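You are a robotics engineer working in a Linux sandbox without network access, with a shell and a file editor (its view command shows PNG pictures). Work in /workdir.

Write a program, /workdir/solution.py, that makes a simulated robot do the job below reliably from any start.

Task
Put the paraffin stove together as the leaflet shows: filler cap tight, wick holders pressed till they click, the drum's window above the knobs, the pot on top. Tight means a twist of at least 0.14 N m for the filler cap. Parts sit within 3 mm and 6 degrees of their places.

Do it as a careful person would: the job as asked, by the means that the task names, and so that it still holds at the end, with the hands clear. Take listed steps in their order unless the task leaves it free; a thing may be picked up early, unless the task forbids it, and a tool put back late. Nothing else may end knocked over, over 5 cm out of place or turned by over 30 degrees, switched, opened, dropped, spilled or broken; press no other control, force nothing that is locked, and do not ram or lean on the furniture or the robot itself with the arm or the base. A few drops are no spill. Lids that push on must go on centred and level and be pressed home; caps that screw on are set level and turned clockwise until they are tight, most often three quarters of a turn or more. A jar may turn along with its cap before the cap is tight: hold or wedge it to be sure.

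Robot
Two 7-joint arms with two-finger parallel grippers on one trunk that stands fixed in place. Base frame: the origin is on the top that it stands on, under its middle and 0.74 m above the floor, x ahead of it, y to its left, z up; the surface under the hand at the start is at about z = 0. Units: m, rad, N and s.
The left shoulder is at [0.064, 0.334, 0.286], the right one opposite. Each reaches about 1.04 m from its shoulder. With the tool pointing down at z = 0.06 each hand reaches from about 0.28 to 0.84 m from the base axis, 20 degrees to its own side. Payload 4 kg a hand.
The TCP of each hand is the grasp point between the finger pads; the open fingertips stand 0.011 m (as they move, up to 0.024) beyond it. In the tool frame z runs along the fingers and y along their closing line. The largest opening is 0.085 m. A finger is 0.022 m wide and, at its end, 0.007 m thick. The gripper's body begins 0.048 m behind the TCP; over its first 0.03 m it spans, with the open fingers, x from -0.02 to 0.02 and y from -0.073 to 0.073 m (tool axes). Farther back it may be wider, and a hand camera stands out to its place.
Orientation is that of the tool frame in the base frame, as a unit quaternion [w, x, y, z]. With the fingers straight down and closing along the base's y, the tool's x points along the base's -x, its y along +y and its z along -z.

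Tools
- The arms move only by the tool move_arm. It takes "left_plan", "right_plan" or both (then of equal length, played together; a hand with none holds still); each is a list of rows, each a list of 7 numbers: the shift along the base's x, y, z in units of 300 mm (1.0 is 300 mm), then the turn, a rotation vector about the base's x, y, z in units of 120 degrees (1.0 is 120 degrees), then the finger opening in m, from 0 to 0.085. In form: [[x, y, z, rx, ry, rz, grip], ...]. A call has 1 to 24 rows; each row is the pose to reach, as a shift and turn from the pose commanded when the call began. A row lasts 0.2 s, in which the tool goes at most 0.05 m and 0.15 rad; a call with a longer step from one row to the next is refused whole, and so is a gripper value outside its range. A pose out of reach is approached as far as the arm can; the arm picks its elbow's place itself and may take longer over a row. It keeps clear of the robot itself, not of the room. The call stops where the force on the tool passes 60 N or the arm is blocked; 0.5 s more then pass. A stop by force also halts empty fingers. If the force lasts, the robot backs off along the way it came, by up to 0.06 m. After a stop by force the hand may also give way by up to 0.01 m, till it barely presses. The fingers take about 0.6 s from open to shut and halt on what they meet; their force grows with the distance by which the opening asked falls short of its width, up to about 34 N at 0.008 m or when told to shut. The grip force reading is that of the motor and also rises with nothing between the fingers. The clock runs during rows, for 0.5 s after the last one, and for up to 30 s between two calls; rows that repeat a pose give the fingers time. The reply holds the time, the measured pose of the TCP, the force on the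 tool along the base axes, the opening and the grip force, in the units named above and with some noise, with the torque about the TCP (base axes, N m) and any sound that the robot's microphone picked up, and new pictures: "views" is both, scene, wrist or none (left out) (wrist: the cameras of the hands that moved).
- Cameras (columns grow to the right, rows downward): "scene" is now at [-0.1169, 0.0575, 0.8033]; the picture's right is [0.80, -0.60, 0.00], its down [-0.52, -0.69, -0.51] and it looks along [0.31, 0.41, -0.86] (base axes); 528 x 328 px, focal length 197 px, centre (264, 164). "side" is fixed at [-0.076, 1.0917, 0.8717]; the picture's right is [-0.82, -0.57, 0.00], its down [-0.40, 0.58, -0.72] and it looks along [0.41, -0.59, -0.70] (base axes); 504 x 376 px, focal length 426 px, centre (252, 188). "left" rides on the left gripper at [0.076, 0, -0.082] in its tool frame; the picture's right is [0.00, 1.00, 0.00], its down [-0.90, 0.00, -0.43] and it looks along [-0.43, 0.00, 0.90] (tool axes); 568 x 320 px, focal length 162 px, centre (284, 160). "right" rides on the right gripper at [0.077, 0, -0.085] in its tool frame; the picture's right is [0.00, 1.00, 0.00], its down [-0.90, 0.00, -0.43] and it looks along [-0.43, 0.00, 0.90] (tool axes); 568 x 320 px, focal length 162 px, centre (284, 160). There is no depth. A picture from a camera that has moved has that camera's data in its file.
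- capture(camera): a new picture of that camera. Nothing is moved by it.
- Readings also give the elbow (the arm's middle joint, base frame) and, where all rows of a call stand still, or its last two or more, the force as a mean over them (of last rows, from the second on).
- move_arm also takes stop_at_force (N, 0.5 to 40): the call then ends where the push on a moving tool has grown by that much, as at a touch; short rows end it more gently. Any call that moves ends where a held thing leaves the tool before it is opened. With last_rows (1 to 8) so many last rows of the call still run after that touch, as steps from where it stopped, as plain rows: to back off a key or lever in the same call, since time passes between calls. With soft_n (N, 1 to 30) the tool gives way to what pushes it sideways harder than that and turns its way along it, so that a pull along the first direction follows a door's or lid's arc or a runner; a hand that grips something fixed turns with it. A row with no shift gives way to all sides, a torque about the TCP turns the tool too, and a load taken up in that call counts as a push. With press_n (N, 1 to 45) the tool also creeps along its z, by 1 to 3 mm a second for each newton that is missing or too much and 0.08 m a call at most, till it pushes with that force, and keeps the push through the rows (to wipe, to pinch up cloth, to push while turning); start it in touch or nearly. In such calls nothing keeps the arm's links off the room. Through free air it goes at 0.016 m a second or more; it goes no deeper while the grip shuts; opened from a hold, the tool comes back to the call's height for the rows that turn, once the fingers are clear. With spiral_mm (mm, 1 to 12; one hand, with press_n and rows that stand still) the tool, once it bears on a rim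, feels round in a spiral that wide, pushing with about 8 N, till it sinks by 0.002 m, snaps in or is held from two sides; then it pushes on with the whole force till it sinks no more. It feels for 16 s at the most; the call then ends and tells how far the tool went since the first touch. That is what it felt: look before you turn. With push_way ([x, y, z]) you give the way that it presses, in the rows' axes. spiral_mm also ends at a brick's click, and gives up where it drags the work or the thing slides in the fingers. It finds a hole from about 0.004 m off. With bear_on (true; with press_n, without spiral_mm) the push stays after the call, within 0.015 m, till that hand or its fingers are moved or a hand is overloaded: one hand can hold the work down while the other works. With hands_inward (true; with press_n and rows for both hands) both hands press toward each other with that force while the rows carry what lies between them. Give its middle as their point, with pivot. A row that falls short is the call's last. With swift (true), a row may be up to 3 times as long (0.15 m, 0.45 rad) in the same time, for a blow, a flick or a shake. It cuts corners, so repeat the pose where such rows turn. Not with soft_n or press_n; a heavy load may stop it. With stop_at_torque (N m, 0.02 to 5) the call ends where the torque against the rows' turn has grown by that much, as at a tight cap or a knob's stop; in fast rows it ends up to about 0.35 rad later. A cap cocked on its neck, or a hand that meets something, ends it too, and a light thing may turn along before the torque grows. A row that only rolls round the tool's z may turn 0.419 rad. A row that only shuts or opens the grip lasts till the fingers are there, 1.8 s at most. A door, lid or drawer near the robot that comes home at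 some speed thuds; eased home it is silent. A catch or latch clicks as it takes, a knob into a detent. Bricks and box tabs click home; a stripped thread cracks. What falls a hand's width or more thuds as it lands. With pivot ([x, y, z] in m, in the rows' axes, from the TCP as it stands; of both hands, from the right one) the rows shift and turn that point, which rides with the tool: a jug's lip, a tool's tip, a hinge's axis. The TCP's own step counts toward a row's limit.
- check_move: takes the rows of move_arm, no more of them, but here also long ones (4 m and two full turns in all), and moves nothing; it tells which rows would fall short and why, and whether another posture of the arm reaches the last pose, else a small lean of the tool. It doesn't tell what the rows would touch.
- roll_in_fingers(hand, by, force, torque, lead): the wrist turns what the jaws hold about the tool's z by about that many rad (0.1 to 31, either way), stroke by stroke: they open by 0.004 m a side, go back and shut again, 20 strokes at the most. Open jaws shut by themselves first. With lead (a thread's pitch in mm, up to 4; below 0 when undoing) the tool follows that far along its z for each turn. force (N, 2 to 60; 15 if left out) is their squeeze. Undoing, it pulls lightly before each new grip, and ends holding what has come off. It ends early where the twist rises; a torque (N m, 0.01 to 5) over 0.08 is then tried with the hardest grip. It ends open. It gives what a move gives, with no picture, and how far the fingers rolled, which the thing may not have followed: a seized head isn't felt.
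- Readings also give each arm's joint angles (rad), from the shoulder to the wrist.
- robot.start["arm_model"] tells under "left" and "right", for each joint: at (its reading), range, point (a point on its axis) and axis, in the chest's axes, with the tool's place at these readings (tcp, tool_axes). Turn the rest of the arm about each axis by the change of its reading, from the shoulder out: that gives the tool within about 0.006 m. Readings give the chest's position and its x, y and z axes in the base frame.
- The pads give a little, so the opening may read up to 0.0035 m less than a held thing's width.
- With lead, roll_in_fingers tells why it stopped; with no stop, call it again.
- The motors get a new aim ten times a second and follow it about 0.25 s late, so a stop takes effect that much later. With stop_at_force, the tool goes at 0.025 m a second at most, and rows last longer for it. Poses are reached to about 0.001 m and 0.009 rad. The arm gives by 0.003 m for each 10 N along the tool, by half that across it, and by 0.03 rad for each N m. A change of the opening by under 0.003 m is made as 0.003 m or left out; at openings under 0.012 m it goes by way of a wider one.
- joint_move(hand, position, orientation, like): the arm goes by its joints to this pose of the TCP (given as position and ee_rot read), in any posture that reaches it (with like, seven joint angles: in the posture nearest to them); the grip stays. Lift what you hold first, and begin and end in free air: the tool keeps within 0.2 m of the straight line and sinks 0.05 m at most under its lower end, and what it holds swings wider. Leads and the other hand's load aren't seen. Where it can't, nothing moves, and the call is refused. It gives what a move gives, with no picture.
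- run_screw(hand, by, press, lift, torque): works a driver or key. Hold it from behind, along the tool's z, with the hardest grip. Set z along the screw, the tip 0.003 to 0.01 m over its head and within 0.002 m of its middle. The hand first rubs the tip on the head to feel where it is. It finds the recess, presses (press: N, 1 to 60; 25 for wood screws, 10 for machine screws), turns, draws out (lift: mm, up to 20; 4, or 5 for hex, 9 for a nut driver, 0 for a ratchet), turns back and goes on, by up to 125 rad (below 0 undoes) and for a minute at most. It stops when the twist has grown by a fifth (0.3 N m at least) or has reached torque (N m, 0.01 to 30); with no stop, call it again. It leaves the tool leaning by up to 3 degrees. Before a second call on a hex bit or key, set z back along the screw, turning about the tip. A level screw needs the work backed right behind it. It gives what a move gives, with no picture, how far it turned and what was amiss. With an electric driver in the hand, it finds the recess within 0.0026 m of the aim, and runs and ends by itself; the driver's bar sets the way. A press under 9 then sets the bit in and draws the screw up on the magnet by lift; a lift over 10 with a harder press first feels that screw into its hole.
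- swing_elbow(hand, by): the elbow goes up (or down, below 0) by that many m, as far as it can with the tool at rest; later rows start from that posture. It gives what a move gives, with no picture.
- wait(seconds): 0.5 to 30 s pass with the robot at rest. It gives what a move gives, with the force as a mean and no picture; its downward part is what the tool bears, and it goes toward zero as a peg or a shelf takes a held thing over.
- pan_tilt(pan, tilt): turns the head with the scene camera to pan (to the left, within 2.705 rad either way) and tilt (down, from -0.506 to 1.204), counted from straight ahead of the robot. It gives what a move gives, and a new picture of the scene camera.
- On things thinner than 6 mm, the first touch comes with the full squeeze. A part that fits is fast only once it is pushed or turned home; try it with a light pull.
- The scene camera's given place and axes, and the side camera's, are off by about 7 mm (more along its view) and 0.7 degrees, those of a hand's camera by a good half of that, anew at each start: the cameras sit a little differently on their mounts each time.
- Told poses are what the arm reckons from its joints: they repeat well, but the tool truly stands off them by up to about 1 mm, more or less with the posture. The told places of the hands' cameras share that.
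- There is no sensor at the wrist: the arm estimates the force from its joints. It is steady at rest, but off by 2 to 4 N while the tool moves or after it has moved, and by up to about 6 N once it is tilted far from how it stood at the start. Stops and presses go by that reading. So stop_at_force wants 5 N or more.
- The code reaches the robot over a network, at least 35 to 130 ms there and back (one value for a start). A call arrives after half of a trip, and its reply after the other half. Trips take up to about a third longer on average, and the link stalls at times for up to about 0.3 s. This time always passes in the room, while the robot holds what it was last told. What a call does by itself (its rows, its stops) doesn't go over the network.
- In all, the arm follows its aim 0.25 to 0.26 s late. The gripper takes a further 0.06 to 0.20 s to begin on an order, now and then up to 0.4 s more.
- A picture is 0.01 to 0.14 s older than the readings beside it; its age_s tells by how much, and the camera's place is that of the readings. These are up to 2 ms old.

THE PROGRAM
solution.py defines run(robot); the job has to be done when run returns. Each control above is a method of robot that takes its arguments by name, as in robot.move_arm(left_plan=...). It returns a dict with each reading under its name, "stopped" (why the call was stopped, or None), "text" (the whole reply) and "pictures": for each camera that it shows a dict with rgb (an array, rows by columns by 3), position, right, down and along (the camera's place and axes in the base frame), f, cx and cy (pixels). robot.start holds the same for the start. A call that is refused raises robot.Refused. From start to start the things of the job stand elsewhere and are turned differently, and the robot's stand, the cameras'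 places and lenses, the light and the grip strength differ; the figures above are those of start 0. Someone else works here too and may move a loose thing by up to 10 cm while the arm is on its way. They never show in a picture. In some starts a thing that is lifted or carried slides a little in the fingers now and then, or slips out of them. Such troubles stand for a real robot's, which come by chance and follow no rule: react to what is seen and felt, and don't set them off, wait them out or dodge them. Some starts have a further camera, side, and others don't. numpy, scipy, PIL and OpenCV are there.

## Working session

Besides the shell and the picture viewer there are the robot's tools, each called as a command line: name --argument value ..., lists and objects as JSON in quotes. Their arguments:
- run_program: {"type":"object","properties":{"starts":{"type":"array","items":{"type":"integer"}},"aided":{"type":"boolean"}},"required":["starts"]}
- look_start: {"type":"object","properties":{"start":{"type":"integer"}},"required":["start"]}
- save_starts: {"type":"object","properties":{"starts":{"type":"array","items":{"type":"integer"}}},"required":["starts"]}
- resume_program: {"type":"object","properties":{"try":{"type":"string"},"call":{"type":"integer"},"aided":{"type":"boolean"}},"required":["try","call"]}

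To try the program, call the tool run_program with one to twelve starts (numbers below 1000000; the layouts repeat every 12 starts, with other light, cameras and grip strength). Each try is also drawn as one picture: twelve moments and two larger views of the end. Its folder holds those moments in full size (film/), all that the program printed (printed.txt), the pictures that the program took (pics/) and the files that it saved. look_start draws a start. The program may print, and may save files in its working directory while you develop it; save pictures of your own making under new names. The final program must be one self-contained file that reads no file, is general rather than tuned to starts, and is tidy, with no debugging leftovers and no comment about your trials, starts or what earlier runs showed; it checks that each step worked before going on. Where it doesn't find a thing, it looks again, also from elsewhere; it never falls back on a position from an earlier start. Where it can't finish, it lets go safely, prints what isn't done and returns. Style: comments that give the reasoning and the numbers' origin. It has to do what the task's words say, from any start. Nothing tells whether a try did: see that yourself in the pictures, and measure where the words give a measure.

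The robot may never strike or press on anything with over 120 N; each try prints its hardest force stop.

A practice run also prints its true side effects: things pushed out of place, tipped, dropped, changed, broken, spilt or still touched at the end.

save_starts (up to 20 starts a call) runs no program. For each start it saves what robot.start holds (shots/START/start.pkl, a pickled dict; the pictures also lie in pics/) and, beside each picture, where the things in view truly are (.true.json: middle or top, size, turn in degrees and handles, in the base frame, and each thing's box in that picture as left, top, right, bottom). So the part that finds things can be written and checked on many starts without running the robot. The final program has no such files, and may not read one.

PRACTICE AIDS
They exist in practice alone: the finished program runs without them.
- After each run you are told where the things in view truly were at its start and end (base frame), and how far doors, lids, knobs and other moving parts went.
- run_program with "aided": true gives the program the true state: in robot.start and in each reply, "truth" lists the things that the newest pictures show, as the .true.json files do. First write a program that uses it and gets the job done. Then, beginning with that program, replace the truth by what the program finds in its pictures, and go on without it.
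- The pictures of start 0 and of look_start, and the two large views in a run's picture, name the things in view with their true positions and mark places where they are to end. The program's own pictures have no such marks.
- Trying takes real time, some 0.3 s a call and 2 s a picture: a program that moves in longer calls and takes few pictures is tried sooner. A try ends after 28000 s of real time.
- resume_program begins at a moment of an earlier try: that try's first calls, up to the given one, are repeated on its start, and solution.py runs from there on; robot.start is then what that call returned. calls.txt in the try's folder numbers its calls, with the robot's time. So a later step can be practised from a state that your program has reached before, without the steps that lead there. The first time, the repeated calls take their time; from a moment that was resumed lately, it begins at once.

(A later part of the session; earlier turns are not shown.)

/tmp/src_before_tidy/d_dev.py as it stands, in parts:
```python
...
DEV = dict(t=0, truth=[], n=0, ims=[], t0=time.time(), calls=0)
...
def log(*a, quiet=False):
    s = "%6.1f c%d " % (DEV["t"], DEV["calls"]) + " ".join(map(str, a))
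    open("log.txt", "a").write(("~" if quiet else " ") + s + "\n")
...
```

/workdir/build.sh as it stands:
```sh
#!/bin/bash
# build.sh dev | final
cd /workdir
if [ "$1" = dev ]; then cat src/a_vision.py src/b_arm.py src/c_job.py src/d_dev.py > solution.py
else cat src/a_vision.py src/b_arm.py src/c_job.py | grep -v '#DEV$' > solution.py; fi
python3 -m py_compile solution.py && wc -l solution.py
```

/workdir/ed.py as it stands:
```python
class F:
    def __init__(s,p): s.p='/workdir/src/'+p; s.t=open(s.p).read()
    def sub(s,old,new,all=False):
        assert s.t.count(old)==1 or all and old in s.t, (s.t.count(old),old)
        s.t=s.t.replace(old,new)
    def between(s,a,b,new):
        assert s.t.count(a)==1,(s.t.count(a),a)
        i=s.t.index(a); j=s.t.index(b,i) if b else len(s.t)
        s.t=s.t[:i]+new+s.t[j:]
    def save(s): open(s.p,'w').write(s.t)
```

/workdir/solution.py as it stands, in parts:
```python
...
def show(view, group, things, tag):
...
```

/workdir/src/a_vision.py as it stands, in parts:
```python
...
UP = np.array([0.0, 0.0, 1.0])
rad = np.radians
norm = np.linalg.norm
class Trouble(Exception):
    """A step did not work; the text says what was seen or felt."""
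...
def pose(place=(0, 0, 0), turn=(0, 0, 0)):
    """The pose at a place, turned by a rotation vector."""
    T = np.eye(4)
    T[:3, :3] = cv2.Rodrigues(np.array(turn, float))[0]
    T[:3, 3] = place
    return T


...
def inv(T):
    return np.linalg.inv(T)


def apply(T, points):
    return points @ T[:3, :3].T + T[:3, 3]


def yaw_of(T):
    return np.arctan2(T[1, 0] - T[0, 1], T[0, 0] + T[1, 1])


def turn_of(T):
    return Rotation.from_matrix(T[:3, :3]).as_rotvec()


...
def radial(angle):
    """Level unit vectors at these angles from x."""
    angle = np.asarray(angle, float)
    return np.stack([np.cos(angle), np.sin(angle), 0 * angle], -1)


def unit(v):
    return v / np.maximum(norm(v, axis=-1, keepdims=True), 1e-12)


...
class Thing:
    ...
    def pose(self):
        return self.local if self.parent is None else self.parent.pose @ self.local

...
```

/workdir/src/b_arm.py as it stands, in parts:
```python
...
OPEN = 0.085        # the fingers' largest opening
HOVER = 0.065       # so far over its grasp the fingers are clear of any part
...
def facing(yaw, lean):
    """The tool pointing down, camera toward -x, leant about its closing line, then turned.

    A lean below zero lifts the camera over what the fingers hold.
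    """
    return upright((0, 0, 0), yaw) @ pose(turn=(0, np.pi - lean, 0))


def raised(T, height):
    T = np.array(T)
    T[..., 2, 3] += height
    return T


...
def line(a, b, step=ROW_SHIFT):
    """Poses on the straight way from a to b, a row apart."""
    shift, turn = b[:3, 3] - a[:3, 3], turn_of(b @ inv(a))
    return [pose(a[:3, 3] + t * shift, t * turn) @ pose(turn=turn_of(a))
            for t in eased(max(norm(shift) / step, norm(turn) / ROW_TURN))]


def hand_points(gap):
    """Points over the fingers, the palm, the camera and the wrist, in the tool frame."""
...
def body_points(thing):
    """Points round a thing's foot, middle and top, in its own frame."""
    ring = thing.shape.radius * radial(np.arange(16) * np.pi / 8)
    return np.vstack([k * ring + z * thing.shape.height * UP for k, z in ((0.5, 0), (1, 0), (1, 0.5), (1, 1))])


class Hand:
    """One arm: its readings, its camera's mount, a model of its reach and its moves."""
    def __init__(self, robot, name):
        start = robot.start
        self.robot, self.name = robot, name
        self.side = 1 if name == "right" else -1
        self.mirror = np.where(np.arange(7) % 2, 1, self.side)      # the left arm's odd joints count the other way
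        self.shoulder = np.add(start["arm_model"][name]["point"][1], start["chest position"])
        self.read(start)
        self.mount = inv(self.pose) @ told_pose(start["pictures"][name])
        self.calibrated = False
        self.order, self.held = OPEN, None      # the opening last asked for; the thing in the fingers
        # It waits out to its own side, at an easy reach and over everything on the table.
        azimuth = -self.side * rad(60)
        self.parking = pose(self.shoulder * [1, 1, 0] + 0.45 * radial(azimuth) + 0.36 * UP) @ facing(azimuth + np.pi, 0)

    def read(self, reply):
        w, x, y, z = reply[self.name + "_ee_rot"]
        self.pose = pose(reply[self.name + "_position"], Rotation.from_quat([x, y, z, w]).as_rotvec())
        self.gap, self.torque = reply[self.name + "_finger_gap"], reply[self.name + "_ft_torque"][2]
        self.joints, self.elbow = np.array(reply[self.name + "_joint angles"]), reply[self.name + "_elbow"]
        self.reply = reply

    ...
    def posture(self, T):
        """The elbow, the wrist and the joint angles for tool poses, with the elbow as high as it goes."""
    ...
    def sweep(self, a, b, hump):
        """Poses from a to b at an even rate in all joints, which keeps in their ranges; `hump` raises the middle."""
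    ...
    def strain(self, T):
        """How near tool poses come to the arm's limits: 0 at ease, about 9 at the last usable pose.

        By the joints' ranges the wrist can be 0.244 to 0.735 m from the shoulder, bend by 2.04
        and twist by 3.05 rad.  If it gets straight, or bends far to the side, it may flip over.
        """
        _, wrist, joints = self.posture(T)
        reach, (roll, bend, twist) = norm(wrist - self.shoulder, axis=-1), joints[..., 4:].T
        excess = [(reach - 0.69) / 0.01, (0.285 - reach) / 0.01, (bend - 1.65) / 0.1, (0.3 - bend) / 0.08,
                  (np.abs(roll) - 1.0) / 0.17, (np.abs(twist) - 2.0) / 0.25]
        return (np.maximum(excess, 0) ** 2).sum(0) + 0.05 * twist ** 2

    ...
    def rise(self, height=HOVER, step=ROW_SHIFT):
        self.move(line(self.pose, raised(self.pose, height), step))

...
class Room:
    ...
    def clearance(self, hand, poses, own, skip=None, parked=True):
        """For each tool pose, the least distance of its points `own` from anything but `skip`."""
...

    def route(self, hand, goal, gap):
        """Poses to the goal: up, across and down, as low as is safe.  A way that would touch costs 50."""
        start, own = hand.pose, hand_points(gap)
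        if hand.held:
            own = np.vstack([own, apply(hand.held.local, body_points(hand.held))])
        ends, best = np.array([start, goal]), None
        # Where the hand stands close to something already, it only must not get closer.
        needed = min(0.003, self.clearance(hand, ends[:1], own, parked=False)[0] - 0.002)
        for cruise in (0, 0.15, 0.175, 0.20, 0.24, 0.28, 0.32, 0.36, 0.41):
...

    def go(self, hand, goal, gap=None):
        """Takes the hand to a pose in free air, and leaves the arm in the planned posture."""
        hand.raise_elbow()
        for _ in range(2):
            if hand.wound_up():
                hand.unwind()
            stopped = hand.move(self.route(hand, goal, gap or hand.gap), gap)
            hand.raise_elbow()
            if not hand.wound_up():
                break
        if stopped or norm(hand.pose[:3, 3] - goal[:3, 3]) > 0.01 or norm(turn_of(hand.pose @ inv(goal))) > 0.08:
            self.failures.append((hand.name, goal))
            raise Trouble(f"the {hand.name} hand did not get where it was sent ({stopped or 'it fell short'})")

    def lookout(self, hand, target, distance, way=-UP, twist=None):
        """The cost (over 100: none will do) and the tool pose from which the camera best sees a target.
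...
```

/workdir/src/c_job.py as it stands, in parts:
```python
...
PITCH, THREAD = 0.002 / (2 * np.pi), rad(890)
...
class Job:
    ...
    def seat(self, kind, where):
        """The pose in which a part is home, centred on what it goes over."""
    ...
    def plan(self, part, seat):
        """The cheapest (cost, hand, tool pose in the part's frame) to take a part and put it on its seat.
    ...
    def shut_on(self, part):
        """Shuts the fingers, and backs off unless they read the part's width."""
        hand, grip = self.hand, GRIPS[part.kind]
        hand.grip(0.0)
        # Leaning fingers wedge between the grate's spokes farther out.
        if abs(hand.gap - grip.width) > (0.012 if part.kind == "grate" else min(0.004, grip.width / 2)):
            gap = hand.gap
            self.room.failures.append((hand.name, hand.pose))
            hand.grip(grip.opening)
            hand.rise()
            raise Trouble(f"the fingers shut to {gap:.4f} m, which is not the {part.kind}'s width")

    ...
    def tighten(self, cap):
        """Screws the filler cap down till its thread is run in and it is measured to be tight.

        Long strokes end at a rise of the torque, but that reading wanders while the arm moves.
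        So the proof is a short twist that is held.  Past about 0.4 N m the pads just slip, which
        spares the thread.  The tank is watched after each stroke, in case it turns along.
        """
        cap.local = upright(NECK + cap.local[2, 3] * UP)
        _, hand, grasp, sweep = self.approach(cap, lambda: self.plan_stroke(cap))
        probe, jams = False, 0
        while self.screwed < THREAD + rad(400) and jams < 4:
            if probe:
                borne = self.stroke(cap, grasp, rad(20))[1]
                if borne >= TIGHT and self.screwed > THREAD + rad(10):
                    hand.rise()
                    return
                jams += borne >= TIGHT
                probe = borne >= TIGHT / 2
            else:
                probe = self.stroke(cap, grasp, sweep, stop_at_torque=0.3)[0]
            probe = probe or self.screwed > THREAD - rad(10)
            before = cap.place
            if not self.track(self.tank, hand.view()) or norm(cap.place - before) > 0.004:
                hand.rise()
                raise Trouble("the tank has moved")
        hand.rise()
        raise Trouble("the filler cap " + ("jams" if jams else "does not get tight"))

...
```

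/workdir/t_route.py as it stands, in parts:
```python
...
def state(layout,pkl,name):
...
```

```bash
cd /workdir && cat > t_e.py <<'E'
from ed import F
f=F('b_arm.py')
f.between('''    def route(self, hand, goal, gap):''','''    def go(self, hand, goal''','''    def way(self, hand, start, goal, own, needed):
        """The cost and the poses of a way up, across and down, as low as is safe.

        It costs 50 if the points `own` come nearer to anything than is `needed`.
        """
        ends, best = np.array([start, goal]), None
        for cruise in (0, 0.15, 0.175, 0.20, 0.24, 0.28, 0.32, 0.36, 0.41):
            first, last = (raised(T, max(cruise - T[2, 3], 0)) for T in ends)
            climb = first[2, 3] - start[2, 3] + last[2, 3] - goal[2, 3]
            for hump in (0, 0.05, 0.12):
                cost = 6 * climb + 14 * hump
                if cruise and not climb or best and best[0] < cost:
                    continue
                poses = np.vstack([[first], hand.sweep(first, last, hump)[:-1], [last]])
                cost += max(hand.strain(poses).max() - hand.strain(ends).max(), 0)
                least = self.clearance(hand, poses, own, parked=False).min()
                cost += (3.5 * max(1 - least / 0.03, 0)) ** 2 + 50 * (least < needed)
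                # A long way had better pass over drum and pot (0.116 m), wherever someone may have put them.
                lowest = (poses[:, 2, :3] @ own.T + poses[:, 2, 3:]).min()
                cost += 2 * (norm((start - goal)[:2, 3]) > 0.12 and lowest < 0.125)
                if best is None or cost < best[0]:
                    legs = [line(a, b) if norm(a - b) > 1e-6 else [] for a, b in ((start, first), (last, goal))]
                    best = cost, legs[0] + list(poses[1:]) + legs[1]
                    info = cruise, hump, round(float(least), 3), round(float(hand.strain(poses).max()), 1), len(best[1])  #DEV
        log("route", hand.name, round(float(best[0]), 1), info, quiet=best[0] < 4)  #DEV
        return best

    def route(self, hand, goal, gap):
        """Poses to the goal.  Where the wrist would swing into the mast, it goes round by an easy pose."""
        own = hand_points(gap)
        if hand.held:
            own = np.vstack([own, apply(hand.held.local, body_points(hand.held))])
        # Where the hand stands close to something already, it only must not get closer.
        needed = min(0.003, self.clearance(hand, hand.pose[None], own, parked=False)[0] - 0.002)
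        cost, poses = self.way(hand, hand.pose, goal, own, needed)
        for via in (hand.easy(azimuth, reach) for reach in (0.28, 0.45) for azimuth in rad([0, -45, 45])):
            if cost > 20 and hand.strain(via) < 4:
                there, on = self.way(hand, hand.pose, via, own, needed), self.way(hand, via, goal, own, needed)
                if there[0] + on[0] < cost:
                    cost, poses = there[0] + on[0], there[1] + on[1]
        if cost > 50:
            self.failures.append((hand.name, goal))
            raise Trouble(f"there is no free way for the {hand.name} hand")
        return poses

''')
f.sub('''        # It waits out to its own side, at an easy reach and over everything on the table.
        azimuth = -self.side * rad(60)
        self.parking = pose(self.shoulder * [1, 1, 0] + 0.45 * radial(azimuth) + 0.36 * UP) @ facing(azimuth + np.pi, 0)
''','''        self.parking = self.easy(-self.side * rad(60), 0.45)        # out to its own side

    def easy(self, azimuth, reach):
        """A tool pose so far from the shoulder, over everything on the table and with the wrist untwisted."""
        return pose(self.shoulder * [1, 1, 0] + reach * radial(azimuth) + 0.36 * UP) @ facing(azimuth + np.pi, 0)
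''')
f.save()
f=F('c_job.py')
f.sub('''        probe, jams = False, 0
        while self.screwed < THREAD + rad(400) and jams < 4:
''','''        probe, jams, limit = self.screwed > THREAD, 0, max(self.screwed, THREAD) + rad(200)
        while self.screwed < limit and jams < 4:
''')
f.sub('''        hand.rise()
        raise Trouble("the filler cap " + (''','''        self.room.failures.append((hand.name, hand.pose))       # in another posture the torque may read better
        hand.rise()
        raise Trouble("the filler cap " + (''')
f.save()
E
python3 t_e.py && ./build.sh dev && cat > t_route2.py <<'E'
exec(open('/workdir/t_route.py').read().split('if __name__')[0])
for layout,pkl in ((11,'/workdir/runs/023_start47/o/075_trouble.pkl'),(2,'/workdir/runs/023_start50/o/080_trouble.pkl')):
    j=state(layout,pkl,'left'); h=j.hand
    g=next(t for t in j.things if t.kind=='grate'); c,hh,gr=j.plan(g,j.seat('grate',np.zeros(3)))
    goal=raised(g.pose@gr,HOVER) if hh is h else h.parking
    os.system('rm -f log.txt'); t0=time.time()
    P=np.array(j.room.route(h,goal,OPEN)); print(open('log.txt').read(),time.time()-t0)
    print(np.round(1000*j.room.clearance(h,P,hand_points(OPEN),parked=False)).astype(int)); print(np.round(P[::4,:3,3],2).tolist())
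    Q=np.vstack([[h.pose],P]); print(norm(np.diff(Q[:,:3,3],axis=0),axis=1).max(), max(norm(turn_of(b@inv(a))) for a,b in zip(Q,Q[1:])), h.strain(P).max())
E
python3 t_route2.py
```

```text
1809 solution.pyTraceback (most recent call last):
  File "/workdir/t_route2.py", line 7, in <module>
    P=np.array(j.room.route(h,goal,OPEN)); print(open('log.txt').read(),time.time()-t0)
               ~~~~~~~~~~~~^^^^^^^^^^^^^
  File "<string>", line 1074, in route
Trouble: there is no free way for the left hand
```

```bash
cd /workdir && cat /tmp/w/log.txt; cat > t_route3.py <<'E'
exec(open('/workdir/t_route.py').read().split('if __name__')[0])
for layout,pkl in ((11,'/workdir/runs/023_start47/o/075_trouble.pkl'),(2,'/workdir/runs/023_start50/o/080_trouble.pkl')):
    j=state(layout,pkl,'left'); h=j.hand; own=hand_points(OPEN)
    print('wrist',h.posture(h.pose)[1], 'elbow', h.posture(h.pose)[0])
    for reach in (0.25,0.28,0.32,0.45):
      for az in (0,-45,45):
        via=h.easy(rad(az),reach); c=j.room.way(h,h.pose,via,own,0.003)
        P=np.array(c[1]); print(reach,az,round(float(h.strain(via)),1),round(c[0],1),np.round(1000*j.room.clearance(h,P,own,parked=False).min()))
E
python3 t_route3.py
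```

```text
    0.0 c0 route left 60.9 (0.15, 0, 0.002, 0.0, 35)
    0.0 c0 route left 63.2 (0.36, 0, -0.0, 0.0, 33)
~   0.0 c0 route left 0.0 (0, 0, 0.057, 0.0, 10)
    0.0 c0 route left 67.5 (0.36, 0, -0.005, 0.0, 27)
~   0.0 c0 route left 0.3 (0.15, 0, 0.109, 0.0, 17)
    0.0 c0 route left 62.2 (0.36, 0, 0.001, 0.0, 40)
~   0.0 c0 route left 0.3 (0.15, 0, 0.109, 0.0, 13)
    0.0 c0 route left 87.1 (0.36, 0, -0.022, 0.0, 33)
~   0.0 c0 route left 0.3 (0.15, 0, 0.109, 0.0, 15)
    0.0 c0 route left 107.4 (0.32, 0, -0.035, 0.0, 26)
~   0.0 c0 route left 0.3 (0.15, 0, 0.109, 0.0, 19)
    0.0 c0 route left 79.2 (0.36, 0, -0.016, 0.0, 40)
~   0.0 c0 route left 0.3 (0.15, 0, 0.109, 0.0, 16)
wrist [-0.01905189  0.10816892  0.45398587] elbow [0.04353338 0.28821605 0.70413856]
0.25 0 0.0 10.4 4.0
0.25 -45 0.0 62.1 1.0
0.25 45 0.0 10.1 4.0
0.28 0 0.0 63.2 -0.0
0.28 -45 0.0 67.5 -5.0
0.28 45 0.0 62.2 1.0
0.32 0 0.0 67.6 -5.0
0.32 -45 0.0 76.5 -13.0
0.32 45 0.0 65.4 -3.0
0.45 0 0.0 87.1 -22.0
0.45 -45 0.0 107.4 -35.0
0.45 45 0.0 79.2 -16.0
wrist [-0.04215903  0.11521802  0.45290924] elbow [0.04080251 0.28635867 0.70338581]
0.25 0 0.0 9.7 5.0
0.25 -45 0.0 61.3 2.0
0.25 45 0.0 8.8 6.0
0.28 0 0.0 63.7 -1.0
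0.28 -45 0.0 68.2 -6.0
0.28 45 0.0 61.7 2.0
0.32 0 0.0 70.4 -8.0
0.32 -45 0.0 80.4 -17.0
0.32 45 0.0 66.3 -4.0
0.45 0 0.0 101.8 -32.0
0.45 -45 0.0 119.1 -41.0
0.45 45 0.0 87.3 -22.0
```

```bash
cd /workdir && sed -i 's/for reach in (0.28, 0.45) for azimuth/for reach in (0.25, 0.4) for azimuth/' src/b_arm.py && ./build.sh dev && python3 t_route2.py | grep -v "^\[" && cat > t_route4.py <<'E'
exec(open('/workdir/t_route.py').read().split('if __name__')[0])
import glob
old=Hand.strain
def new(self,T):
    az=self.posture(T)[2][...,0]     # side*azimuth: positive toward the middle
    return old(self,T)+(np.maximum(az-1.45,0)/0.08)**2
for layout,pkl in ((11,'/workdir/runs/023_start47/o/075_trouble.pkl'),(2,'/workdir/runs/023_start50/o/080_trouble.pkl'),(2,sorted(glob.glob('/workdir/runs/022_start38/o/*window.pkl'))[-1]),(7,sorted(glob.glob('/workdir/runs/023_start43/o/*window.pkl'))[-1])):
    j=state(layout,pkl,'left'); h=j.hand; drum=next(t for t in j.things if t.kind=='drum')
    side=yaw_of(j.tank.pose)-np.pi/2
    target, way = drum.place + 0.07 * radial(side) + 0.06 * UP, unit(-radial(side) - 0.7 * UP)
    for s in (old,new):
        Hand.strain=s
        c,T=j.room.lookout(h,target,0.17,way); eye=(T@h.mount)[:3,3]
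        print(layout,round(c,1),np.round(h.posture(T)[2],1),'square',round(radial(side)@unit(eye-drum.place-0.07*radial(side)-0.05*UP),2))
E
python3 t_route4.py
```

```text
1809 solution.py
    0.0 c0 route left 60.9 (0.15, 0, 0.002, 0.0, 35)
    0.0 c0 route left 10.4 (0.36, 0, 0.004, 0.0, 33)
~   0.0 c0 route left 0.0 (0, 0, 0.057, 0.0, 10)
 0.9679737091064453
0.03533498113487836 0.11919217044520591 0.046379303839922885
    0.0 c0 route left 82.3 (0.36, 0, -0.018, 0.1, 45)
    0.0 c0 route left 9.7 (0.36, 0, 0.005, 0.1, 36)
~   0.0 c0 route left 0.0 (0, 0, 0.196, 0.0, 13)
 0.8390605449676514
0.03792953985846807 0.11847325534511809 0.06545672510713303
11 1.2 [ 1.6 -0.   0.   2.4  0.6  1.   0.9] square 0.56
11 2.9 [ 1.3 -0.1  0.   2.3  0.5  0.9  1.4] square 0.42
2 0.8 [ 2.   0.1 -0.   2.4  0.7  1.1  0.6] square 0.67
2 3.1 [ 1.4 -0.1  0.   2.4  0.5  0.8  1.7] square 0.42
2 1.3 [ 1.5  0.  -0.   2.3  0.8  0.7  1.4] square 0.56
2 1.6 [ 1.4 -0.   0.   2.4  0.8  0.6  1.6] square 0.55
7 4.2 [ 1.4  0.4 -0.   1.8  0.2  1.2  0.6] square 0.35
7 4.2 [ 1.4  0.4 -0.   1.8  0.2  1.2  0.6] square 0.35
```

```bash
cd /workdir && cat > t_e.py <<'E'
from ed import F
f=F('b_arm.py')
f.sub('''        and twist by 3.05 rad.  If it gets straight, or bends far to the side, it may flip over.
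''','''        and twist by 3.05 rad.  If it gets straight, or bends far to the side, it may flip over.
        With the first joint at 1.76 rad it has to squeeze past the mast.
''')
f.sub('''(np.abs(roll) - 1.0) / 0.17, (np.abs(twist) - 2.0) / 0.25]''','''(np.abs(roll) - 1.0) / 0.17, (np.abs(twist) - 2.0) / 0.25, (joints[..., 0] - 1.52) / 0.1]''')
f.save()
E
python3 t_e.py && ./build.sh dev && grep -n "self.mirror = " src/b_arm.py && python3 t_plan.py | cut -c1-130
```

```text
1810 solution.py
70:        self.mirror = np.where(np.arange(7) % 2, 1, self.side)      # the left arm's odd joints count the other way
0 [[0.33, 0.4]] [20, 41] l0/0 [l4 0 120] l2/10 l2/10 l6/20 l0/0 l0/0 l1/10 l0/0 l5/0 l0/0 11s
1 [[0.3, 0.44]] [20, 37] l0/10 [l4 10 120] l2/10 l2/10 l6/20 l0/0 l0/0 l1/10 l0/0 l5/0 l0/0 12s
2 [[0.27, -0.06]] [37, 20] l2/20 [l4 0 120] l2/10 l3/10 l3/10 l0/0 l0/0 l1/10 l0/0 r6/0 r0/0 19s
3 [[0.35, 0.47]] [20, 37] l0/0 [l4 0 120] l2/10 l2/10 l4/10 l0/0 l0/0 l0/0 l0/0 l5/0 l0/0 11s
4 [[0.49, 0.01]] [38, 41] l1/10 [l4 0 120] l2/10 l2/10 r4/10 r0/0 r0/0 r0/0 r7/30 r12/30 r0/10 15s
5 [[0.31, 0.43]] [20, 37] l0/0 [l4 0 120] l2/10 l2/10 l4/0 l0/0 l0/0 l0/0 l0/0 l5/0 l0/0 12s
6 [[0.29, 0.46]] [20, 37] l0/0 [l4 0 120] l2/10 l2/10 l6/20 l0/0 l0/0 l0/0 l0/0 l5/0 l0/0 11s
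7 [[0.29, -0.04]] [37, 20] l2/20 [l4 0 120] l2/10 l3/10 l3/10 l0/0 l0/0 l1/10 l0/0 r6/0 r0/0 14s
8 [[0.35, 0.43]] [20, 37] l0/0 [l4 0 120] l2/10 l2/10 l5/20 l0/0 l0/0 l0/0 l0/0 l5/0 l0/0 15s
9 [[0.32, 0.43]] [20, 37] l0/0 [l4 0 120] l2/10 l2/10 l6/20 l0/0 l0/0 l0/0 l0/0 l5/0 l0/0 16s
10 [[0.25, 0.43], [0.58, 0.27]] [20, 37] l1/20 [l6 20 90] l2/10 l2/10 l7/20 l0/0 l1/10 l1/10 l0/0 l5/0 l0/0 12s
11 [[0.3, 0.09]] [37, 37] l0/0 [l4 0 120] l2/10 r4/20 l4/10 l0/0 l1/10 l0/0 l0/0 l8/10 l0/0 15s
```

```bash
cd /workdir && ./build.sh final && awk 'length>120 {print FILENAME":"NR": "length}' solution.py; grep -c "DEV\|log(\|show(\|open(" solution.py; grep -n "open(" solution.py; md5sum solution.py; cp solution.py /workdir/final_a.py
```

```text
1714 solution.py
0
912f1edb4267f6a3226b17f403281724  solution.py
```

run_program --starts '[53,54,55,56,57,58,59,60,61,62,63,64]'

```text
start 53: the program ran to its end; ended at 568 s after 324 calls; force stops 0; side effects: none; picture: runs/024_start53/film.png
truly, at the start (base frame, m): stove tank middle [0.31, 0.429, 0.039], turned -92.0 degrees; flame cap middle [0.302, 0.175, 0.034], turned -93.0 degrees; flame cap middle [0.297, 0.105, 0.034], turned -93.0 degrees; flame cap middle [0.293, 0.035, 0.034], turned -93.0 degrees; stove drum middle [0.409, 0.788, 0.061], turned -36.0 degrees; pot grate middle [0.278, 0.676, 0.017], turned -86.0 degrees; stone dizi pot middle [0.395, 0.057, 0.06], turned -93.0 degrees; wick holder middle [0.227, 0.179, 0.024], turned -93.0 degrees; wick holder middle [0.223, 0.109, 0.024], turned -93.0 degrees; wick holder middle [0.218, 0.04, 0.024], turned -93.0 degrees; filler cap middle [0.25, -0.02, 0.017], turned -93.0 degrees; right stove tray middle [0.351, 0.079, 0.007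], turned -93.0 degrees; stove leaflet middle [0.659, 0.352, 0.133], turned -88.0 degrees; left stove tray middle [0.364, 0.733, 0.007], turned -86.0 degrees; yellow t-shirt middle [0.201, -0.209, 0.033], its own corners (two of the hem, then the upper outer ends) [[0.137, -0.204, 0.001], [0.175, -0.214, 0.001], [0.226, -0.302, 0.001], [0.151, -0.13, 0.001]], the middle of its top edge [0.298, -0.225, 0.002], 22% lying open
truly, at the end (base frame, m): stove tank middle [0.31, 0.429, 0.039], turned -92.0 degrees; flame cap middle [0.355, 0.46, 0.083], turned -36.0 degrees; flame cap middle [0.301, 0.494, 0.083], turned -16.0 degrees; flame cap middle [0.299, 0.43, 0.083], turned -16.0 degrees; stove drum middle [0.32, 0.462, 0.105], turned -92.0 degrees; pot grate middle [0.32, 0.461, 0.162], turned -92.0 degrees; stone dizi pot middle [0.319, 0.461, 0.227], turned -26.0 degrees; wick holder middle [0.355, 0.46, 0.068], turned -55.0 degrees; wick holder middle [0.299, 0.43, 0.068], turned -15.0 degrees; wick holder middle [0.301, 0.494, 0.068], turned 24.0 degrees; filler cap middle [0.314, 0.336, 0.073], turned 153.0 degrees; left stove tray middle [0.364, 0.733, 0.007], turned -86.0 degrees; folded red t-shirt middle [0.151, -0.59, 0.01], turned -91.0 degrees
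The stove is together.

start 54: the program ran to its end; ended at 541 s after 317 calls; force stops 0; side effects: none; picture: runs/024_start54/film.png
truly, at the start (base frame, m): stove tank middle [0.301, 0.457, 0.039], turned -80.0 degrees; flame cap middle [0.307, 0.218, 0.034], turned -87.0 degrees; flame cap middle [0.311, 0.148, 0.034], turned -87.0 degrees; flame cap middle [0.314, 0.078, 0.034], turned -87.0 degrees; stove drum middle [0.453, 0.824, 0.061], turned -43.0 degrees; pot grate middle [0.311, 0.727, 0.017], turned -93.0 degrees; stone dizi pot middle [0.413, 0.111, 0.06], turned -87.0 degrees; wick holder middle [0.232, 0.214, 0.024], turned -87.0 degrees; wick holder middle [0.236, 0.144, 0.024], turned -87.0 degrees; wick holder middle [0.239, 0.075, 0.024], turned -87.0 degrees; filler cap middle [0.277, 0.019, 0.017], turned -87.0 degrees; stove leaflet middle [0.666, 0.396, 0.133], turned -91.0 degrees; left stove tray middle [0.403, 0.774, 0.007], turned -93.0 degrees; right stove tray middle [0.367, 0.128, 0.007], turned -87.0 degrees; yellow t-shirt middle [0.201, -0.159, 0.033], its own corners (two of the hem, then the upper outer ends) [[0.137, -0.154, 0.001], [0.175, -0.164, 0.001], [0.226, -0.252, 0.001], [0.151, -0.08, 0.001]], the middle of its top edge [0.298, -0.175, 0.002], 22% lying open
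truly, at the end (base frame, m): stove tank middle [0.302, 0.457, 0.039], turned -79.0 degrees; flame cap middle [0.291, 0.456, 0.083], turned -37.0 degrees; flame cap middle [0.279, 0.518, 0.083], turned -7.0 degrees; flame cap middle [0.338, 0.497, 0.083], turned -17.0 degrees; stove drum middle [0.304, 0.491, 0.105], turned -80.0 degrees; pot grate middle [0.304, 0.491, 0.162], turned -139.0 degrees; stone dizi pot middle [0.303, 0.491, 0.227], turned -27.0 degrees; wick holder middle [0.291, 0.456, 0.068], turned -37.0 degrees; wick holder middle [0.339, 0.497, 0.068], turned -47.0 degrees; wick holder middle [0.279, 0.519, 0.068], turned 16.0 degrees; filler cap middle [0.326, 0.367, 0.073], turned 153.0 degrees; left stove tray middle [0.403, 0.774, 0.007], turned -93.0 degrees; folded red t-shirt middle [0.151, -0.54, 0.01], turned -91.0 degrees
The stove is together.

start 55: the program ran to its end; ended at 724 s after 418 calls; force stops 0; side effects: none; picture: runs/024_start55/film.png
truly, at the start (base frame, m): stove tank middle [0.242, 0.008, 0.039], turned -63.0 degrees; flame cap middle [0.269, -0.23, 0.034], turned -94.0 degrees; flame cap middle [0.264, -0.299, 0.034], turned -94.0 degrees; flame cap middle [0.259, -0.369, 0.034], turned -94.0 degrees; stove drum middle [0.35, 0.409, 0.061], turned -36.0 degrees; pot grate middle [0.221, 0.295, 0.017], turned -86.0 degrees; stone dizi pot middle [0.361, -0.348, 0.06], turned -94.0 degrees; wick holder middle [0.194, -0.225, 0.024], turned -94.0 degrees; wick holder middle [0.189, -0.294, 0.024], turned -94.0 degrees; wick holder middle [0.184, -0.364, 0.024], turned -94.0 degrees; filler cap middle [0.215, -0.424, 0.017], turned -94.0 degrees; stove leaflet middle [0.624, -0.072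, 0.133], turned -90.0 degrees; right stove tray middle [0.317, -0.327, 0.007], turned -94.0 degrees
truly, at the end (base frame, m): stove tank middle [0.242, 0.008, 0.039], turned -63.0 degrees; flame cap middle [0.266, 0.057, 0.083], turned -78.0 degrees; flame cap middle [0.202, 0.061, 0.083], turned -88.0 degrees; flame cap middle [0.233, 0.004, 0.083], turned -87.0 degrees; stove drum middle [0.233, 0.041, 0.105], turned -63.0 degrees; pot grate middle [0.233, 0.041, 0.162], turned -123.0 degrees; stone dizi pot middle [0.234, 0.04, 0.227], turned -27.0 degrees; wick holder middle [0.267, 0.058, 0.068], turned 100.0 degrees; wick holder middle [0.203, 0.061, 0.068], turned -69.0 degrees; wick holder middle [0.232, 0.004, 0.068], turned 143.0 degrees; filler cap middle [0.292, -0.071, 0.073], turned -177.0 degrees; yellow t-shirt middle [0.152, -0.609, 0.033], its own corners (two of the hem, then the upper outer ends) [[0.087, -0.604, 0.001], [0.125, -0.613, 0.001], [0.176, -0.702, 0.001], [0.102, -0.53, 0.001]], the middle of its top edge [0.248, -0.625, 0.002], 22% lying open
Trying again: the filler cap does not get tight.
The stove is together.

start 56: the program ran to its end; ended at 562 s after 328 calls; force stops 0; side effects: none; picture: runs/024_start56/film.png
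truly, at the start (base frame, m): stove tank middle [0.359, 0.449, 0.039], turned -83.0 degrees; flame cap middle [0.309, 0.223, 0.034], turned -96.0 degrees; flame cap middle [0.302, 0.153, 0.034], turned -96.0 degrees; flame cap middle [0.295, 0.084, 0.034], turned -96.0 degrees; stove drum middle [0.404, 0.867, 0.061], turned -28.0 degrees; pot grate middle [0.291, 0.737, 0.017], turned -78.0 degrees; stone dizi pot middle [0.397, 0.102, 0.06], turned -96.0 degrees; wick holder middle [0.234, 0.23, 0.024], turned -96.0 degrees; wick holder middle [0.227, 0.161, 0.024], turned -96.0 degrees; wick holder middle [0.221, 0.091, 0.024], turned -96.0 degrees; filler cap middle [0.25, 0.031, 0.017], turned -96.0 degrees; right stove tray middle [0.354, 0.125, 0.007], turned -96.0 degrees; stove leaflet middle [0.674, 0.355, 0.133], turned -89.0 degrees; yellow t-shirt middle [0.201, -0.159, 0.033], its own corners (two of the hem, then the upper outer ends) [[0.137, -0.154, 0.001], [0.175, -0.164, 0.001], [0.226, -0.252, 0.001], [0.151, -0.08, 0.001]], the middle of its top edge [0.298, -0.175, 0.002], 22% lying open
truly, at the end (base frame, m): stove tank middle [0.359, 0.449, 0.039], turned -83.0 degrees; flame cap middle [0.348, 0.448, 0.083], turned -49.0 degrees; flame cap middle [0.34, 0.512, 0.083], turned -29.0 degrees; flame cap middle [0.399, 0.488, 0.083], turned -29.0 degrees; stove drum middle [0.362, 0.482, 0.105], turned -83.0 degrees; pot grate middle [0.362, 0.482, 0.162], turned -83.0 degrees; stone dizi pot middle [0.363, 0.483, 0.227], turned -39.0 degrees; wick holder middle [0.348, 0.448, 0.068], turned -6.0 degrees; wick holder middle [0.399, 0.487, 0.068], turned -49.0 degrees; wick holder middle [0.34, 0.512, 0.068], turned 18.0 degrees; filler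 cap middle [0.378, 0.357, 0.073], turned 152.0 degrees; left stove tray middle [0.368, 0.806, 0.007], turned -78.0 degrees; folded red t-shirt middle [0.151, -0.54, 0.01], turned -91.0 degrees
The stove is together.

start 57: the program ran to its end; ended at 545 s after 321 calls; force stops 0; side effects: none; picture: runs/024_start57/film.png
truly, at the start (base frame, m): stove tank middle [0.342, 0.458, 0.039], turned -86.0 degrees; flame cap middle [0.31, 0.228, 0.034], turned -93.0 degrees; flame cap middle [0.306, 0.158, 0.034], turned -93.0 degrees; flame cap middle [0.302, 0.089, 0.034], turned -93.0 degrees; stove drum middle [0.407, 0.821, 0.061], turned -41.0 degrees; pot grate middle [0.267, 0.72, 0.017], turned -91.0 degrees; stone dizi pot middle [0.404, 0.111, 0.06], turned -93.0 degrees; wick holder middle [0.235, 0.232, 0.024], turned -93.0 degrees; wick holder middle [0.231, 0.162, 0.024], turned -93.0 degrees; wick holder middle [0.228, 0.092, 0.024], turned -93.0 degrees; filler cap middle [0.259, 0.033, 0.017], turned -93.0 degrees; right stove tray middle [0.36, 0.132, 0.007], turned -93.0 degrees; stove leaflet middle [0.676, 0.413, 0.133], turned -93.0 degrees; left stove tray middle [0.358, 0.769, 0.007], turned -91.0 degrees; yellow t-shirt middle [0.201, -0.159, 0.033], its own corners (two of the hem, then the upper outer ends) [[0.137, -0.154, 0.001], [0.175, -0.164, 0.001], [0.226, -0.252, 0.001], [0.151, -0.08, 0.001]], the middle of its top edge [0.298, -0.175, 0.002], 22% lying open
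truly, at the end (base frame, m): stove tank middle [0.34, 0.458, 0.039], turned -87.0 degrees; flame cap middle [0.329, 0.458, 0.083], turned -40.0 degrees; flame cap middle [0.326, 0.522, 0.083], turned -21.0 degrees; flame cap middle [0.383, 0.493, 0.083], turned -20.0 degrees; stove drum middle [0.347, 0.491, 0.105], turned -88.0 degrees; pot grate middle [0.348, 0.491, 0.162], turned -147.0 degrees; stone dizi pot middle [0.347, 0.492, 0.227], turned -31.0 degrees; wick holder middle [0.329, 0.458, 0.068], turned -49.0 degrees; wick holder middle [0.383, 0.493, 0.068], turned -50.0 degrees; wick holder middle [0.326, 0.522, 0.068], turned 0.0 degrees; filler cap middle [0.353, 0.366, 0.073], turned 150.0 degrees; left stove tray middle [0.358, 0.77, 0.007], turned -91.0 degrees; folded red t-shirt middle [0.151, -0.54, 0.01], turned -91.0 degrees
The stove is together.

start 58: the program ran to its end; ended at 640 s after 374 calls; force stops 0; side effects: none; picture: runs/024_start58/film.png
truly, at the start (base frame, m): stove tank middle [0.241, 0.466, 0.039], turned -94.0 degrees; flame cap middle [0.254, 0.218, 0.034], turned -89.0 degrees; flame cap middle [0.255, 0.149, 0.034], turned -89.0 degrees; flame cap middle [0.256, 0.079, 0.034], turned -89.0 degrees; stove drum middle [0.357, 0.849, 0.061], turned -47.0 degrees; pot grate middle [0.208, 0.762, 0.017], turned -97.0 degrees; stone dizi pot middle [0.356, 0.108, 0.06], turned -89.0 degrees; wick holder middle [0.179, 0.217, 0.024], turned -89.0 degrees; wick holder middle [0.18, 0.148, 0.024], turned -89.0 degrees; wick holder middle [0.181, 0.078, 0.024], turned -89.0 degrees; filler cap middle [0.217, 0.021, 0.017], turned -89.0 degrees; right stove tray middle [0.31, 0.126, 0.007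], turned -89.0 degrees; stove leaflet middle [0.632, 0.4, 0.133], turned -92.0 degrees; yellow t-shirt middle [0.151, -0.159, 0.033], its own corners (two of the hem, then the upper outer ends) [[0.087, -0.154, 0.001], [0.125, -0.164, 0.001], [0.176, -0.252, 0.001], [0.101, -0.08, 0.001]], the middle of its top edge [0.248, -0.175, 0.002], 22% lying open; left stove tray middle [0.304, 0.802, 0.007], turned -97.0 degrees
truly, at the end (base frame, m): stove tank middle [0.241, 0.466, 0.039], turned -94.0 degrees; flame cap middle [0.229, 0.467, 0.083], turned -27.0 degrees; flame cap middle [0.236, 0.531, 0.083], turned -3.0 degrees; flame cap middle [0.287, 0.496, 0.083], turned -1.0 degrees; stove drum middle [0.252, 0.498, 0.105], turned -94.0 degrees; pot grate middle [0.252, 0.498, 0.162], turned -155.0 degrees; stone dizi pot middle [0.251, 0.497, 0.227], turned -19.0 degrees; wick holder middle [0.23, 0.467, 0.068], turned -16.0 degrees; wick holder middle [0.234, 0.531, 0.068], turned 66.0 degrees; wick holder middle [0.287, 0.495, 0.068], turned 30.0 degrees; filler cap middle [0.241, 0.372, 0.073], turned 156.0 degrees; left stove tray middle [0.304, 0.802, 0.007], turned -97.0 degrees; folded red t-shirt middle [0.101, -0.54, 0.01], turned -91.0 degrees
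The stove is together.

start 59: the program ran to its end; ended at 611 s after 343 calls; force stops 0; side effects: none; picture: runs/024_start59/film.png
truly, at the start (base frame, m): stove tank middle [0.261, 0.121, 0.039], turned -82.0 degrees; flame cap middle [0.264, -0.136, 0.034], turned -96.0 degrees; flame cap middle [0.257, -0.205, 0.034], turned -96.0 degrees; flame cap middle [0.25, -0.274, 0.034], turned -96.0 degrees; stove drum middle [0.412, 0.484, 0.061], turned -46.0 degrees; pot grate middle [0.265, 0.395, 0.017], turned -96.0 degrees; stone dizi pot middle [0.352, -0.256, 0.06], turned -96.0 degrees; wick holder middle [0.189, -0.128, 0.024], turned -96.0 degrees; wick holder middle [0.182, -0.198, 0.024], turned -96.0 degrees; wick holder middle [0.175, -0.267, 0.024], turned -96.0 degrees; filler cap middle [0.205, -0.328, 0.017], turned -96.0 degrees; stove leaflet middle [0.614, 0.05, 0.133], turned -90.0 degrees; right stove tray middle [0.309, -0.233, 0.007], turned -96.0 degrees; left stove tray middle [0.359, 0.437, 0.007], turned -96.0 degrees
truly, at the end (base frame, m): stove tank middle [0.261, 0.121, 0.039], turned -82.0 degrees; flame cap middle [0.3, 0.159, 0.083], turned -67.0 degrees; flame cap middle [0.242, 0.183, 0.083], turned -66.0 degrees; flame cap middle [0.25, 0.12, 0.083], turned -76.0 degrees; stove drum middle [0.265, 0.155, 0.105], turned -83.0 degrees; pot grate middle [0.266, 0.156, 0.162], turned -142.0 degrees; stone dizi pot middle [0.265, 0.156, 0.227], turned -75.0 degrees; wick holder middle [0.241, 0.184, 0.068], turned 3.0 degrees; wick holder middle [0.3, 0.16, 0.068], turned -46.0 degrees; wick holder middle [0.25, 0.12, 0.068], turned -165.0 degrees; filler cap middle [0.281, 0.03, 0.073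], turned 114.0 degrees; yellow t-shirt middle [0.151, -0.509, 0.033], its own corners (two of the hem, then the upper outer ends) [[0.087, -0.504, 0.001], [0.125, -0.514, 0.001], [0.176, -0.602, 0.001], [0.101, -0.43, 0.001]], the middle of its top edge [0.248, -0.525, 0.002], 22% lying open; folded red t-shirt middle [0.101, -0.89, 0.01], turned -91.0 degrees
The stove is together.

start 60: the program ran to its end; ended at 551 s after 319 calls; force stops 0; side effects: none; picture: runs/024_start60/film.png
truly, at the start (base frame, m): stove tank middle [0.342, 0.464, 0.039], turned -102.0 degrees; flame cap middle [0.311, 0.225, 0.034], turned -93.0 degrees; flame cap middle [0.307, 0.156, 0.034], turned -93.0 degrees; flame cap middle [0.303, 0.086, 0.034], turned -93.0 degrees; stove drum middle [0.426, 0.844, 0.061], turned -38.0 degrees; pot grate middle [0.291, 0.737, 0.017], turned -88.0 degrees; stone dizi pot middle [0.405, 0.108, 0.06], turned -93.0 degrees; wick holder middle [0.236, 0.229, 0.024], turned -93.0 degrees; wick holder middle [0.232, 0.16, 0.024], turned -93.0 degrees; wick holder middle [0.229, 0.09, 0.024], turned -93.0 degrees; filler cap middle [0.26, 0.031, 0.017], turned -93.0 degrees; right stove tray middle [0.361, 0.129, 0.007], turned -93.0 degrees; yellow t-shirt middle [0.201, -0.159, 0.033], its own corners (two of the hem, then the upper outer ends) [[0.137, -0.154, 0.001], [0.175, -0.164, 0.001], [0.226, -0.252, 0.001], [0.151, -0.08, 0.001]], the middle of its top edge [0.298, -0.175, 0.002], 22% lying open; left stove tray middle [0.38, 0.79, 0.007], turned -88.0 degrees; stove leaflet middle [0.662, 0.355, 0.133], turned -89.0 degrees
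truly, at the end (base frame, m): stove tank middle [0.341, 0.463, 0.039], turned -102.0 degrees; flame cap middle [0.332, 0.466, 0.083], turned -46.0 degrees; flame cap middle [0.344, 0.529, 0.083], turned -26.0 degrees; flame cap middle [0.391, 0.487, 0.083], turned -25.0 degrees; stove drum middle [0.356, 0.494, 0.105], turned -103.0 degrees; pot grate middle [0.357, 0.494, 0.162], turned -102.0 degrees; stone dizi pot middle [0.357, 0.494, 0.227], turned -36.0 degrees; wick holder middle [0.331, 0.467, 0.068], turned -59.0 degrees; wick holder middle [0.392, 0.486, 0.068], turned -66.0 degrees; wick holder middle [0.344, 0.529, 0.068], turned -15.0 degrees; filler cap middle [0.329, 0.371, 0.073], turned 154.0 degrees; left stove tray middle [0.38, 0.79, 0.007], turned -88.0 degrees; folded red t-shirt middle [0.151, -0.54, 0.01], turned -91.0 degrees
The stove is together.

start 61: the program ran to its end; ended at 555 s after 318 calls; force stops 0; side effects: none; picture: runs/024_start61/film.png
truly, at the start (base frame, m): stove tank middle [0.307, 0.464, 0.039], turned -95.0 degrees; flame cap middle [0.301, 0.219, 0.034], turned -89.0 degrees; flame cap middle [0.302, 0.149, 0.034], turned -89.0 degrees; flame cap middle [0.303, 0.079, 0.034], turned -89.0 degrees; stove drum middle [0.392, 0.842, 0.061], turned -33.0 degrees; pot grate middle [0.268, 0.723, 0.017], turned -83.0 degrees; stone dizi pot middle [0.403, 0.108, 0.06], turned -89.0 degrees; wick holder middle [0.226, 0.218, 0.024], turned -89.0 degrees; wick holder middle [0.227, 0.148, 0.024], turned -89.0 degrees; wick holder middle [0.228, 0.078, 0.024], turned -89.0 degrees; filler cap middle [0.264, 0.021, 0.017], turned -89.0 degrees; right stove tray middle [0.358, 0.126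, 0.007], turned -89.0 degrees; stove leaflet middle [0.66, 0.4, 0.133], turned -91.0 degrees; yellow t-shirt middle [0.201, -0.159, 0.033], its own corners (two of the hem, then the upper outer ends) [[0.137, -0.154, 0.001], [0.175, -0.164, 0.001], [0.226, -0.252, 0.001], [0.151, -0.08, 0.001]], the middle of its top edge [0.298, -0.175, 0.002], 22% lying open; left stove tray middle [0.351, 0.785, 0.007], turned -83.0 degrees
truly, at the end (base frame, m): stove tank middle [0.307, 0.464, 0.039], turned -95.0 degrees; flame cap middle [0.296, 0.465, 0.083], turned -33.0 degrees; flame cap middle [0.301, 0.529, 0.083], turned -13.0 degrees; flame cap middle [0.353, 0.493, 0.083], turned -13.0 degrees; stove drum middle [0.317, 0.496, 0.105], turned -94.0 degrees; pot grate middle [0.317, 0.495, 0.162], turned -94.0 degrees; stone dizi pot middle [0.317, 0.495, 0.227], turned -23.0 degrees; wick holder middle [0.296, 0.465, 0.068], turned -53.0 degrees; wick holder middle [0.301, 0.529, 0.068], turned 27.0 degrees; wick holder middle [0.354, 0.493, 0.068], turned 31.0 degrees; filler cap middle [0.307, 0.37, 0.073], turned 157.0 degrees; left stove tray middle [0.351, 0.785, 0.007], turned -83.0 degrees; folded red t-shirt middle [0.151, -0.54, 0.01], turned -91.0 degrees
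The stove is together.

start 62: the program ran to its end; ended at 667 s after 382 calls; force stops 0; side effects: none; picture: runs/024_start62/film.png
truly, at the start (base frame, m): stove tank middle [0.266, 0.004, 0.039], turned -106.0 degrees; flame cap middle [0.273, -0.226, 0.034], turned -92.0 degrees; flame cap middle [0.27, -0.295, 0.034], turned -92.0 degrees; flame cap middle [0.268, -0.365, 0.034], turned -92.0 degrees; stove drum middle [0.378, 0.405, 0.061], turned -44.0 degrees; pot grate middle [0.232, 0.313, 0.017], turned -94.0 degrees; stone dizi pot middle [0.369, -0.341, 0.06], turned -92.0 degrees; wick holder middle [0.198, -0.223, 0.024], turned -92.0 degrees; wick holder middle [0.195, -0.293, 0.024], turned -92.0 degrees; wick holder middle [0.193, -0.362, 0.024], turned -92.0 degrees; filler cap middle [0.226, -0.421, 0.017], turned -92.0 degrees; stove leaflet middle [0.629, -0.036, 0.133], turned -90.0 degrees; right stove tray middle [0.325, -0.321, 0.007], turned -92.0 degrees; yellow t-shirt middle [0.151, -0.609, 0.033], its own corners (two of the hem, then the upper outer ends) [[0.087, -0.604, 0.001], [0.125, -0.614, 0.001], [0.176, -0.702, 0.001], [0.101, -0.53, 0.001]], the middle of its top edge [0.248, -0.625, 0.002], 22% lying open
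truly, at the end (base frame, m): stove tank middle [0.266, 0.003, 0.039], turned -106.0 degrees; flame cap middle [0.274, 0.068, 0.083], turned -70.0 degrees; flame cap middle [0.317, 0.023, 0.083], turned -70.0 degrees; flame cap middle [0.255, 0.007, 0.083], turned -139.0 degrees; stove drum middle [0.283, 0.032, 0.105], turned -107.0 degrees; pot grate middle [0.283, 0.033, 0.162], turned -107.0 degrees; stone dizi pot middle [0.282, 0.033, 0.227], turned -29.0 degrees; wick holder middle [0.318, 0.022, 0.068], turned -127.0 degrees; wick holder middle [0.274, 0.069, 0.068], turned -141.0 degrees; wick holder middle [0.256, 0.007, 0.068], turned 90.0 degrees; filler cap middle [0.247, -0.088, 0.073], turned 175.0 degrees; yellow t-shirt middle [0.151, -0.609, 0.033], its own corners (two of the hem, then the upper outer ends) [[0.087, -0.604, 0.001], [0.125, -0.614, 0.001], [0.176, -0.702, 0.001], [0.101, -0.53, 0.001]], the middle of its top edge [0.248, -0.625, 0.002], 22% lying open
Trying again: the left hand did not get where it was sent (it fell short).
The stove is together.

start 63: the program ran to its end; ended at 648 s after 356 calls; force stops 0; side effects: none; picture: runs/024_start63/film.png
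truly, at the start (base frame, m): stove tank middle [0.351, 0.467, 0.039], turned -80.0 degrees; flame cap middle [0.318, 0.224, 0.034], turned -94.0 degrees; flame cap middle [0.314, 0.154, 0.034], turned -94.0 degrees; flame cap middle [0.309, 0.085, 0.034], turned -94.0 degrees; stove drum middle [0.427, 0.841, 0.061], turned -45.0 degrees; pot grate middle [0.28, 0.751, 0.017], turned -95.0 degrees; stone dizi pot middle [0.411, 0.106, 0.06], turned -94.0 degrees; wick holder middle [0.243, 0.229, 0.024], turned -94.0 degrees; wick holder middle [0.239, 0.159, 0.024], turned -94.0 degrees; wick holder middle [0.234, 0.089, 0.024], turned -94.0 degrees; filler cap middle [0.266, 0.03, 0.017], turned -94.0 degrees; right stove tray middle [0.367, 0.128, 0.007], turned -94.0 degrees; stove leaflet middle [0.679, 0.406, 0.133], turned -92.0 degrees; left stove tray middle [0.374, 0.794, 0.007], turned -95.0 degrees; yellow t-shirt middle [0.201, -0.159, 0.033], its own corners (two of the hem, then the upper outer ends) [[0.137, -0.154, 0.001], [0.175, -0.164, 0.001], [0.226, -0.252, 0.001], [0.151, -0.08, 0.001]], the middle of its top edge [0.298, -0.175, 0.002], 22% lying open
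truly, at the end (base frame, m): stove tank middle [0.351, 0.467, 0.039], turned -80.0 degrees; flame cap middle [0.328, 0.53, 0.083], turned -33.0 degrees; flame cap middle [0.34, 0.466, 0.083], turned -33.0 degrees; flame cap middle [0.389, 0.509, 0.083], turned -23.0 degrees; stove drum middle [0.353, 0.501, 0.105], turned -79.0 degrees; pot grate middle [0.353, 0.502, 0.162], turned -140.0 degrees; stone dizi pot middle [0.352, 0.501, 0.227], turned -33.0 degrees; wick holder middle [0.34, 0.466, 0.068], turned 180.0 degrees; wick holder middle [0.389, 0.508, 0.068], turned -43.0 degrees; wick holder middle [0.328, 0.529, 0.068], turned 7.0 degrees; filler cap middle [0.375, 0.377, 0.073], turned 142.0 degrees; left stove tray middle [0.374, 0.794, 0.007], turned -95.0 degrees; folded red t-shirt middle [0.151, -0.54, 0.01], turned -91.0 degrees
Trying again: the drum slipped out of the fingers.
Trying again: the drum slipped out of the fingers.
The stove is together.

start 64: the program ran to its end; ended at 704 s after 392 calls; force stops 0; side effects: none; picture: runs/024_start64/film.png
truly, at the start (base frame, m): stove tank middle [0.51, 0.004, 0.039], turned 169.0 degrees; flame cap middle [0.294, 0.035, 0.034], turned -179.0 degrees; flame cap middle [0.224, 0.033, 0.034], turned -179.0 degrees; flame cap middle [0.155, 0.032, 0.034], turned -179.0 degrees; stove drum middle [0.883, -0.121, 0.061], turned -143.0 degrees; pot grate middle [0.814, 0.037, 0.017], turned 167.0 degrees; stone dizi pot middle [0.185, -0.067, 0.06], turned -179.0 degrees; wick holder middle [0.293, 0.11, 0.024], turned -179.0 degrees; wick holder middle [0.223, 0.108, 0.024], turned -179.0 degrees; wick holder middle [0.153, 0.107, 0.024], turned -179.0 degrees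; filler cap middle [0.096, 0.071, 0.017], turned -179.0 degrees; stove leaflet middle [0.41, -0.328, 0.133], turned -180.0 degrees; right stove tray middle [0.202, -0.022, 0.007], turned -179.0 degrees
truly, at the end (base frame, m): stove tank middle [0.561, 0.042, 0.039], turned 171.0 degrees; flame cap middle [0.587, -0.008, 0.083], turned 153.0 degrees; flame cap middle [0.627, 0.042, 0.083], turned 155.0 degrees; flame cap middle [0.564, 0.053, 0.083], turned 142.0 degrees; stove drum middle [0.592, 0.029, 0.105], turned 171.0 degrees; pot grate middle [0.592, 0.029, 0.162], turned 171.0 degrees; stone dizi pot middle [0.592, 0.029, 0.227], turned 143.0 degrees; wick holder middle [0.586, -0.008, 0.068], turned -146.0 degrees; wick holder middle [0.627, 0.042, 0.068], turned 165.0 degrees; wick holder middle [0.563, 0.052, 0.068], turned 81.0 degrees; filler cap middle [0.468, 0.049, 0.073], turned 31.0 degrees
The stove is together.
```

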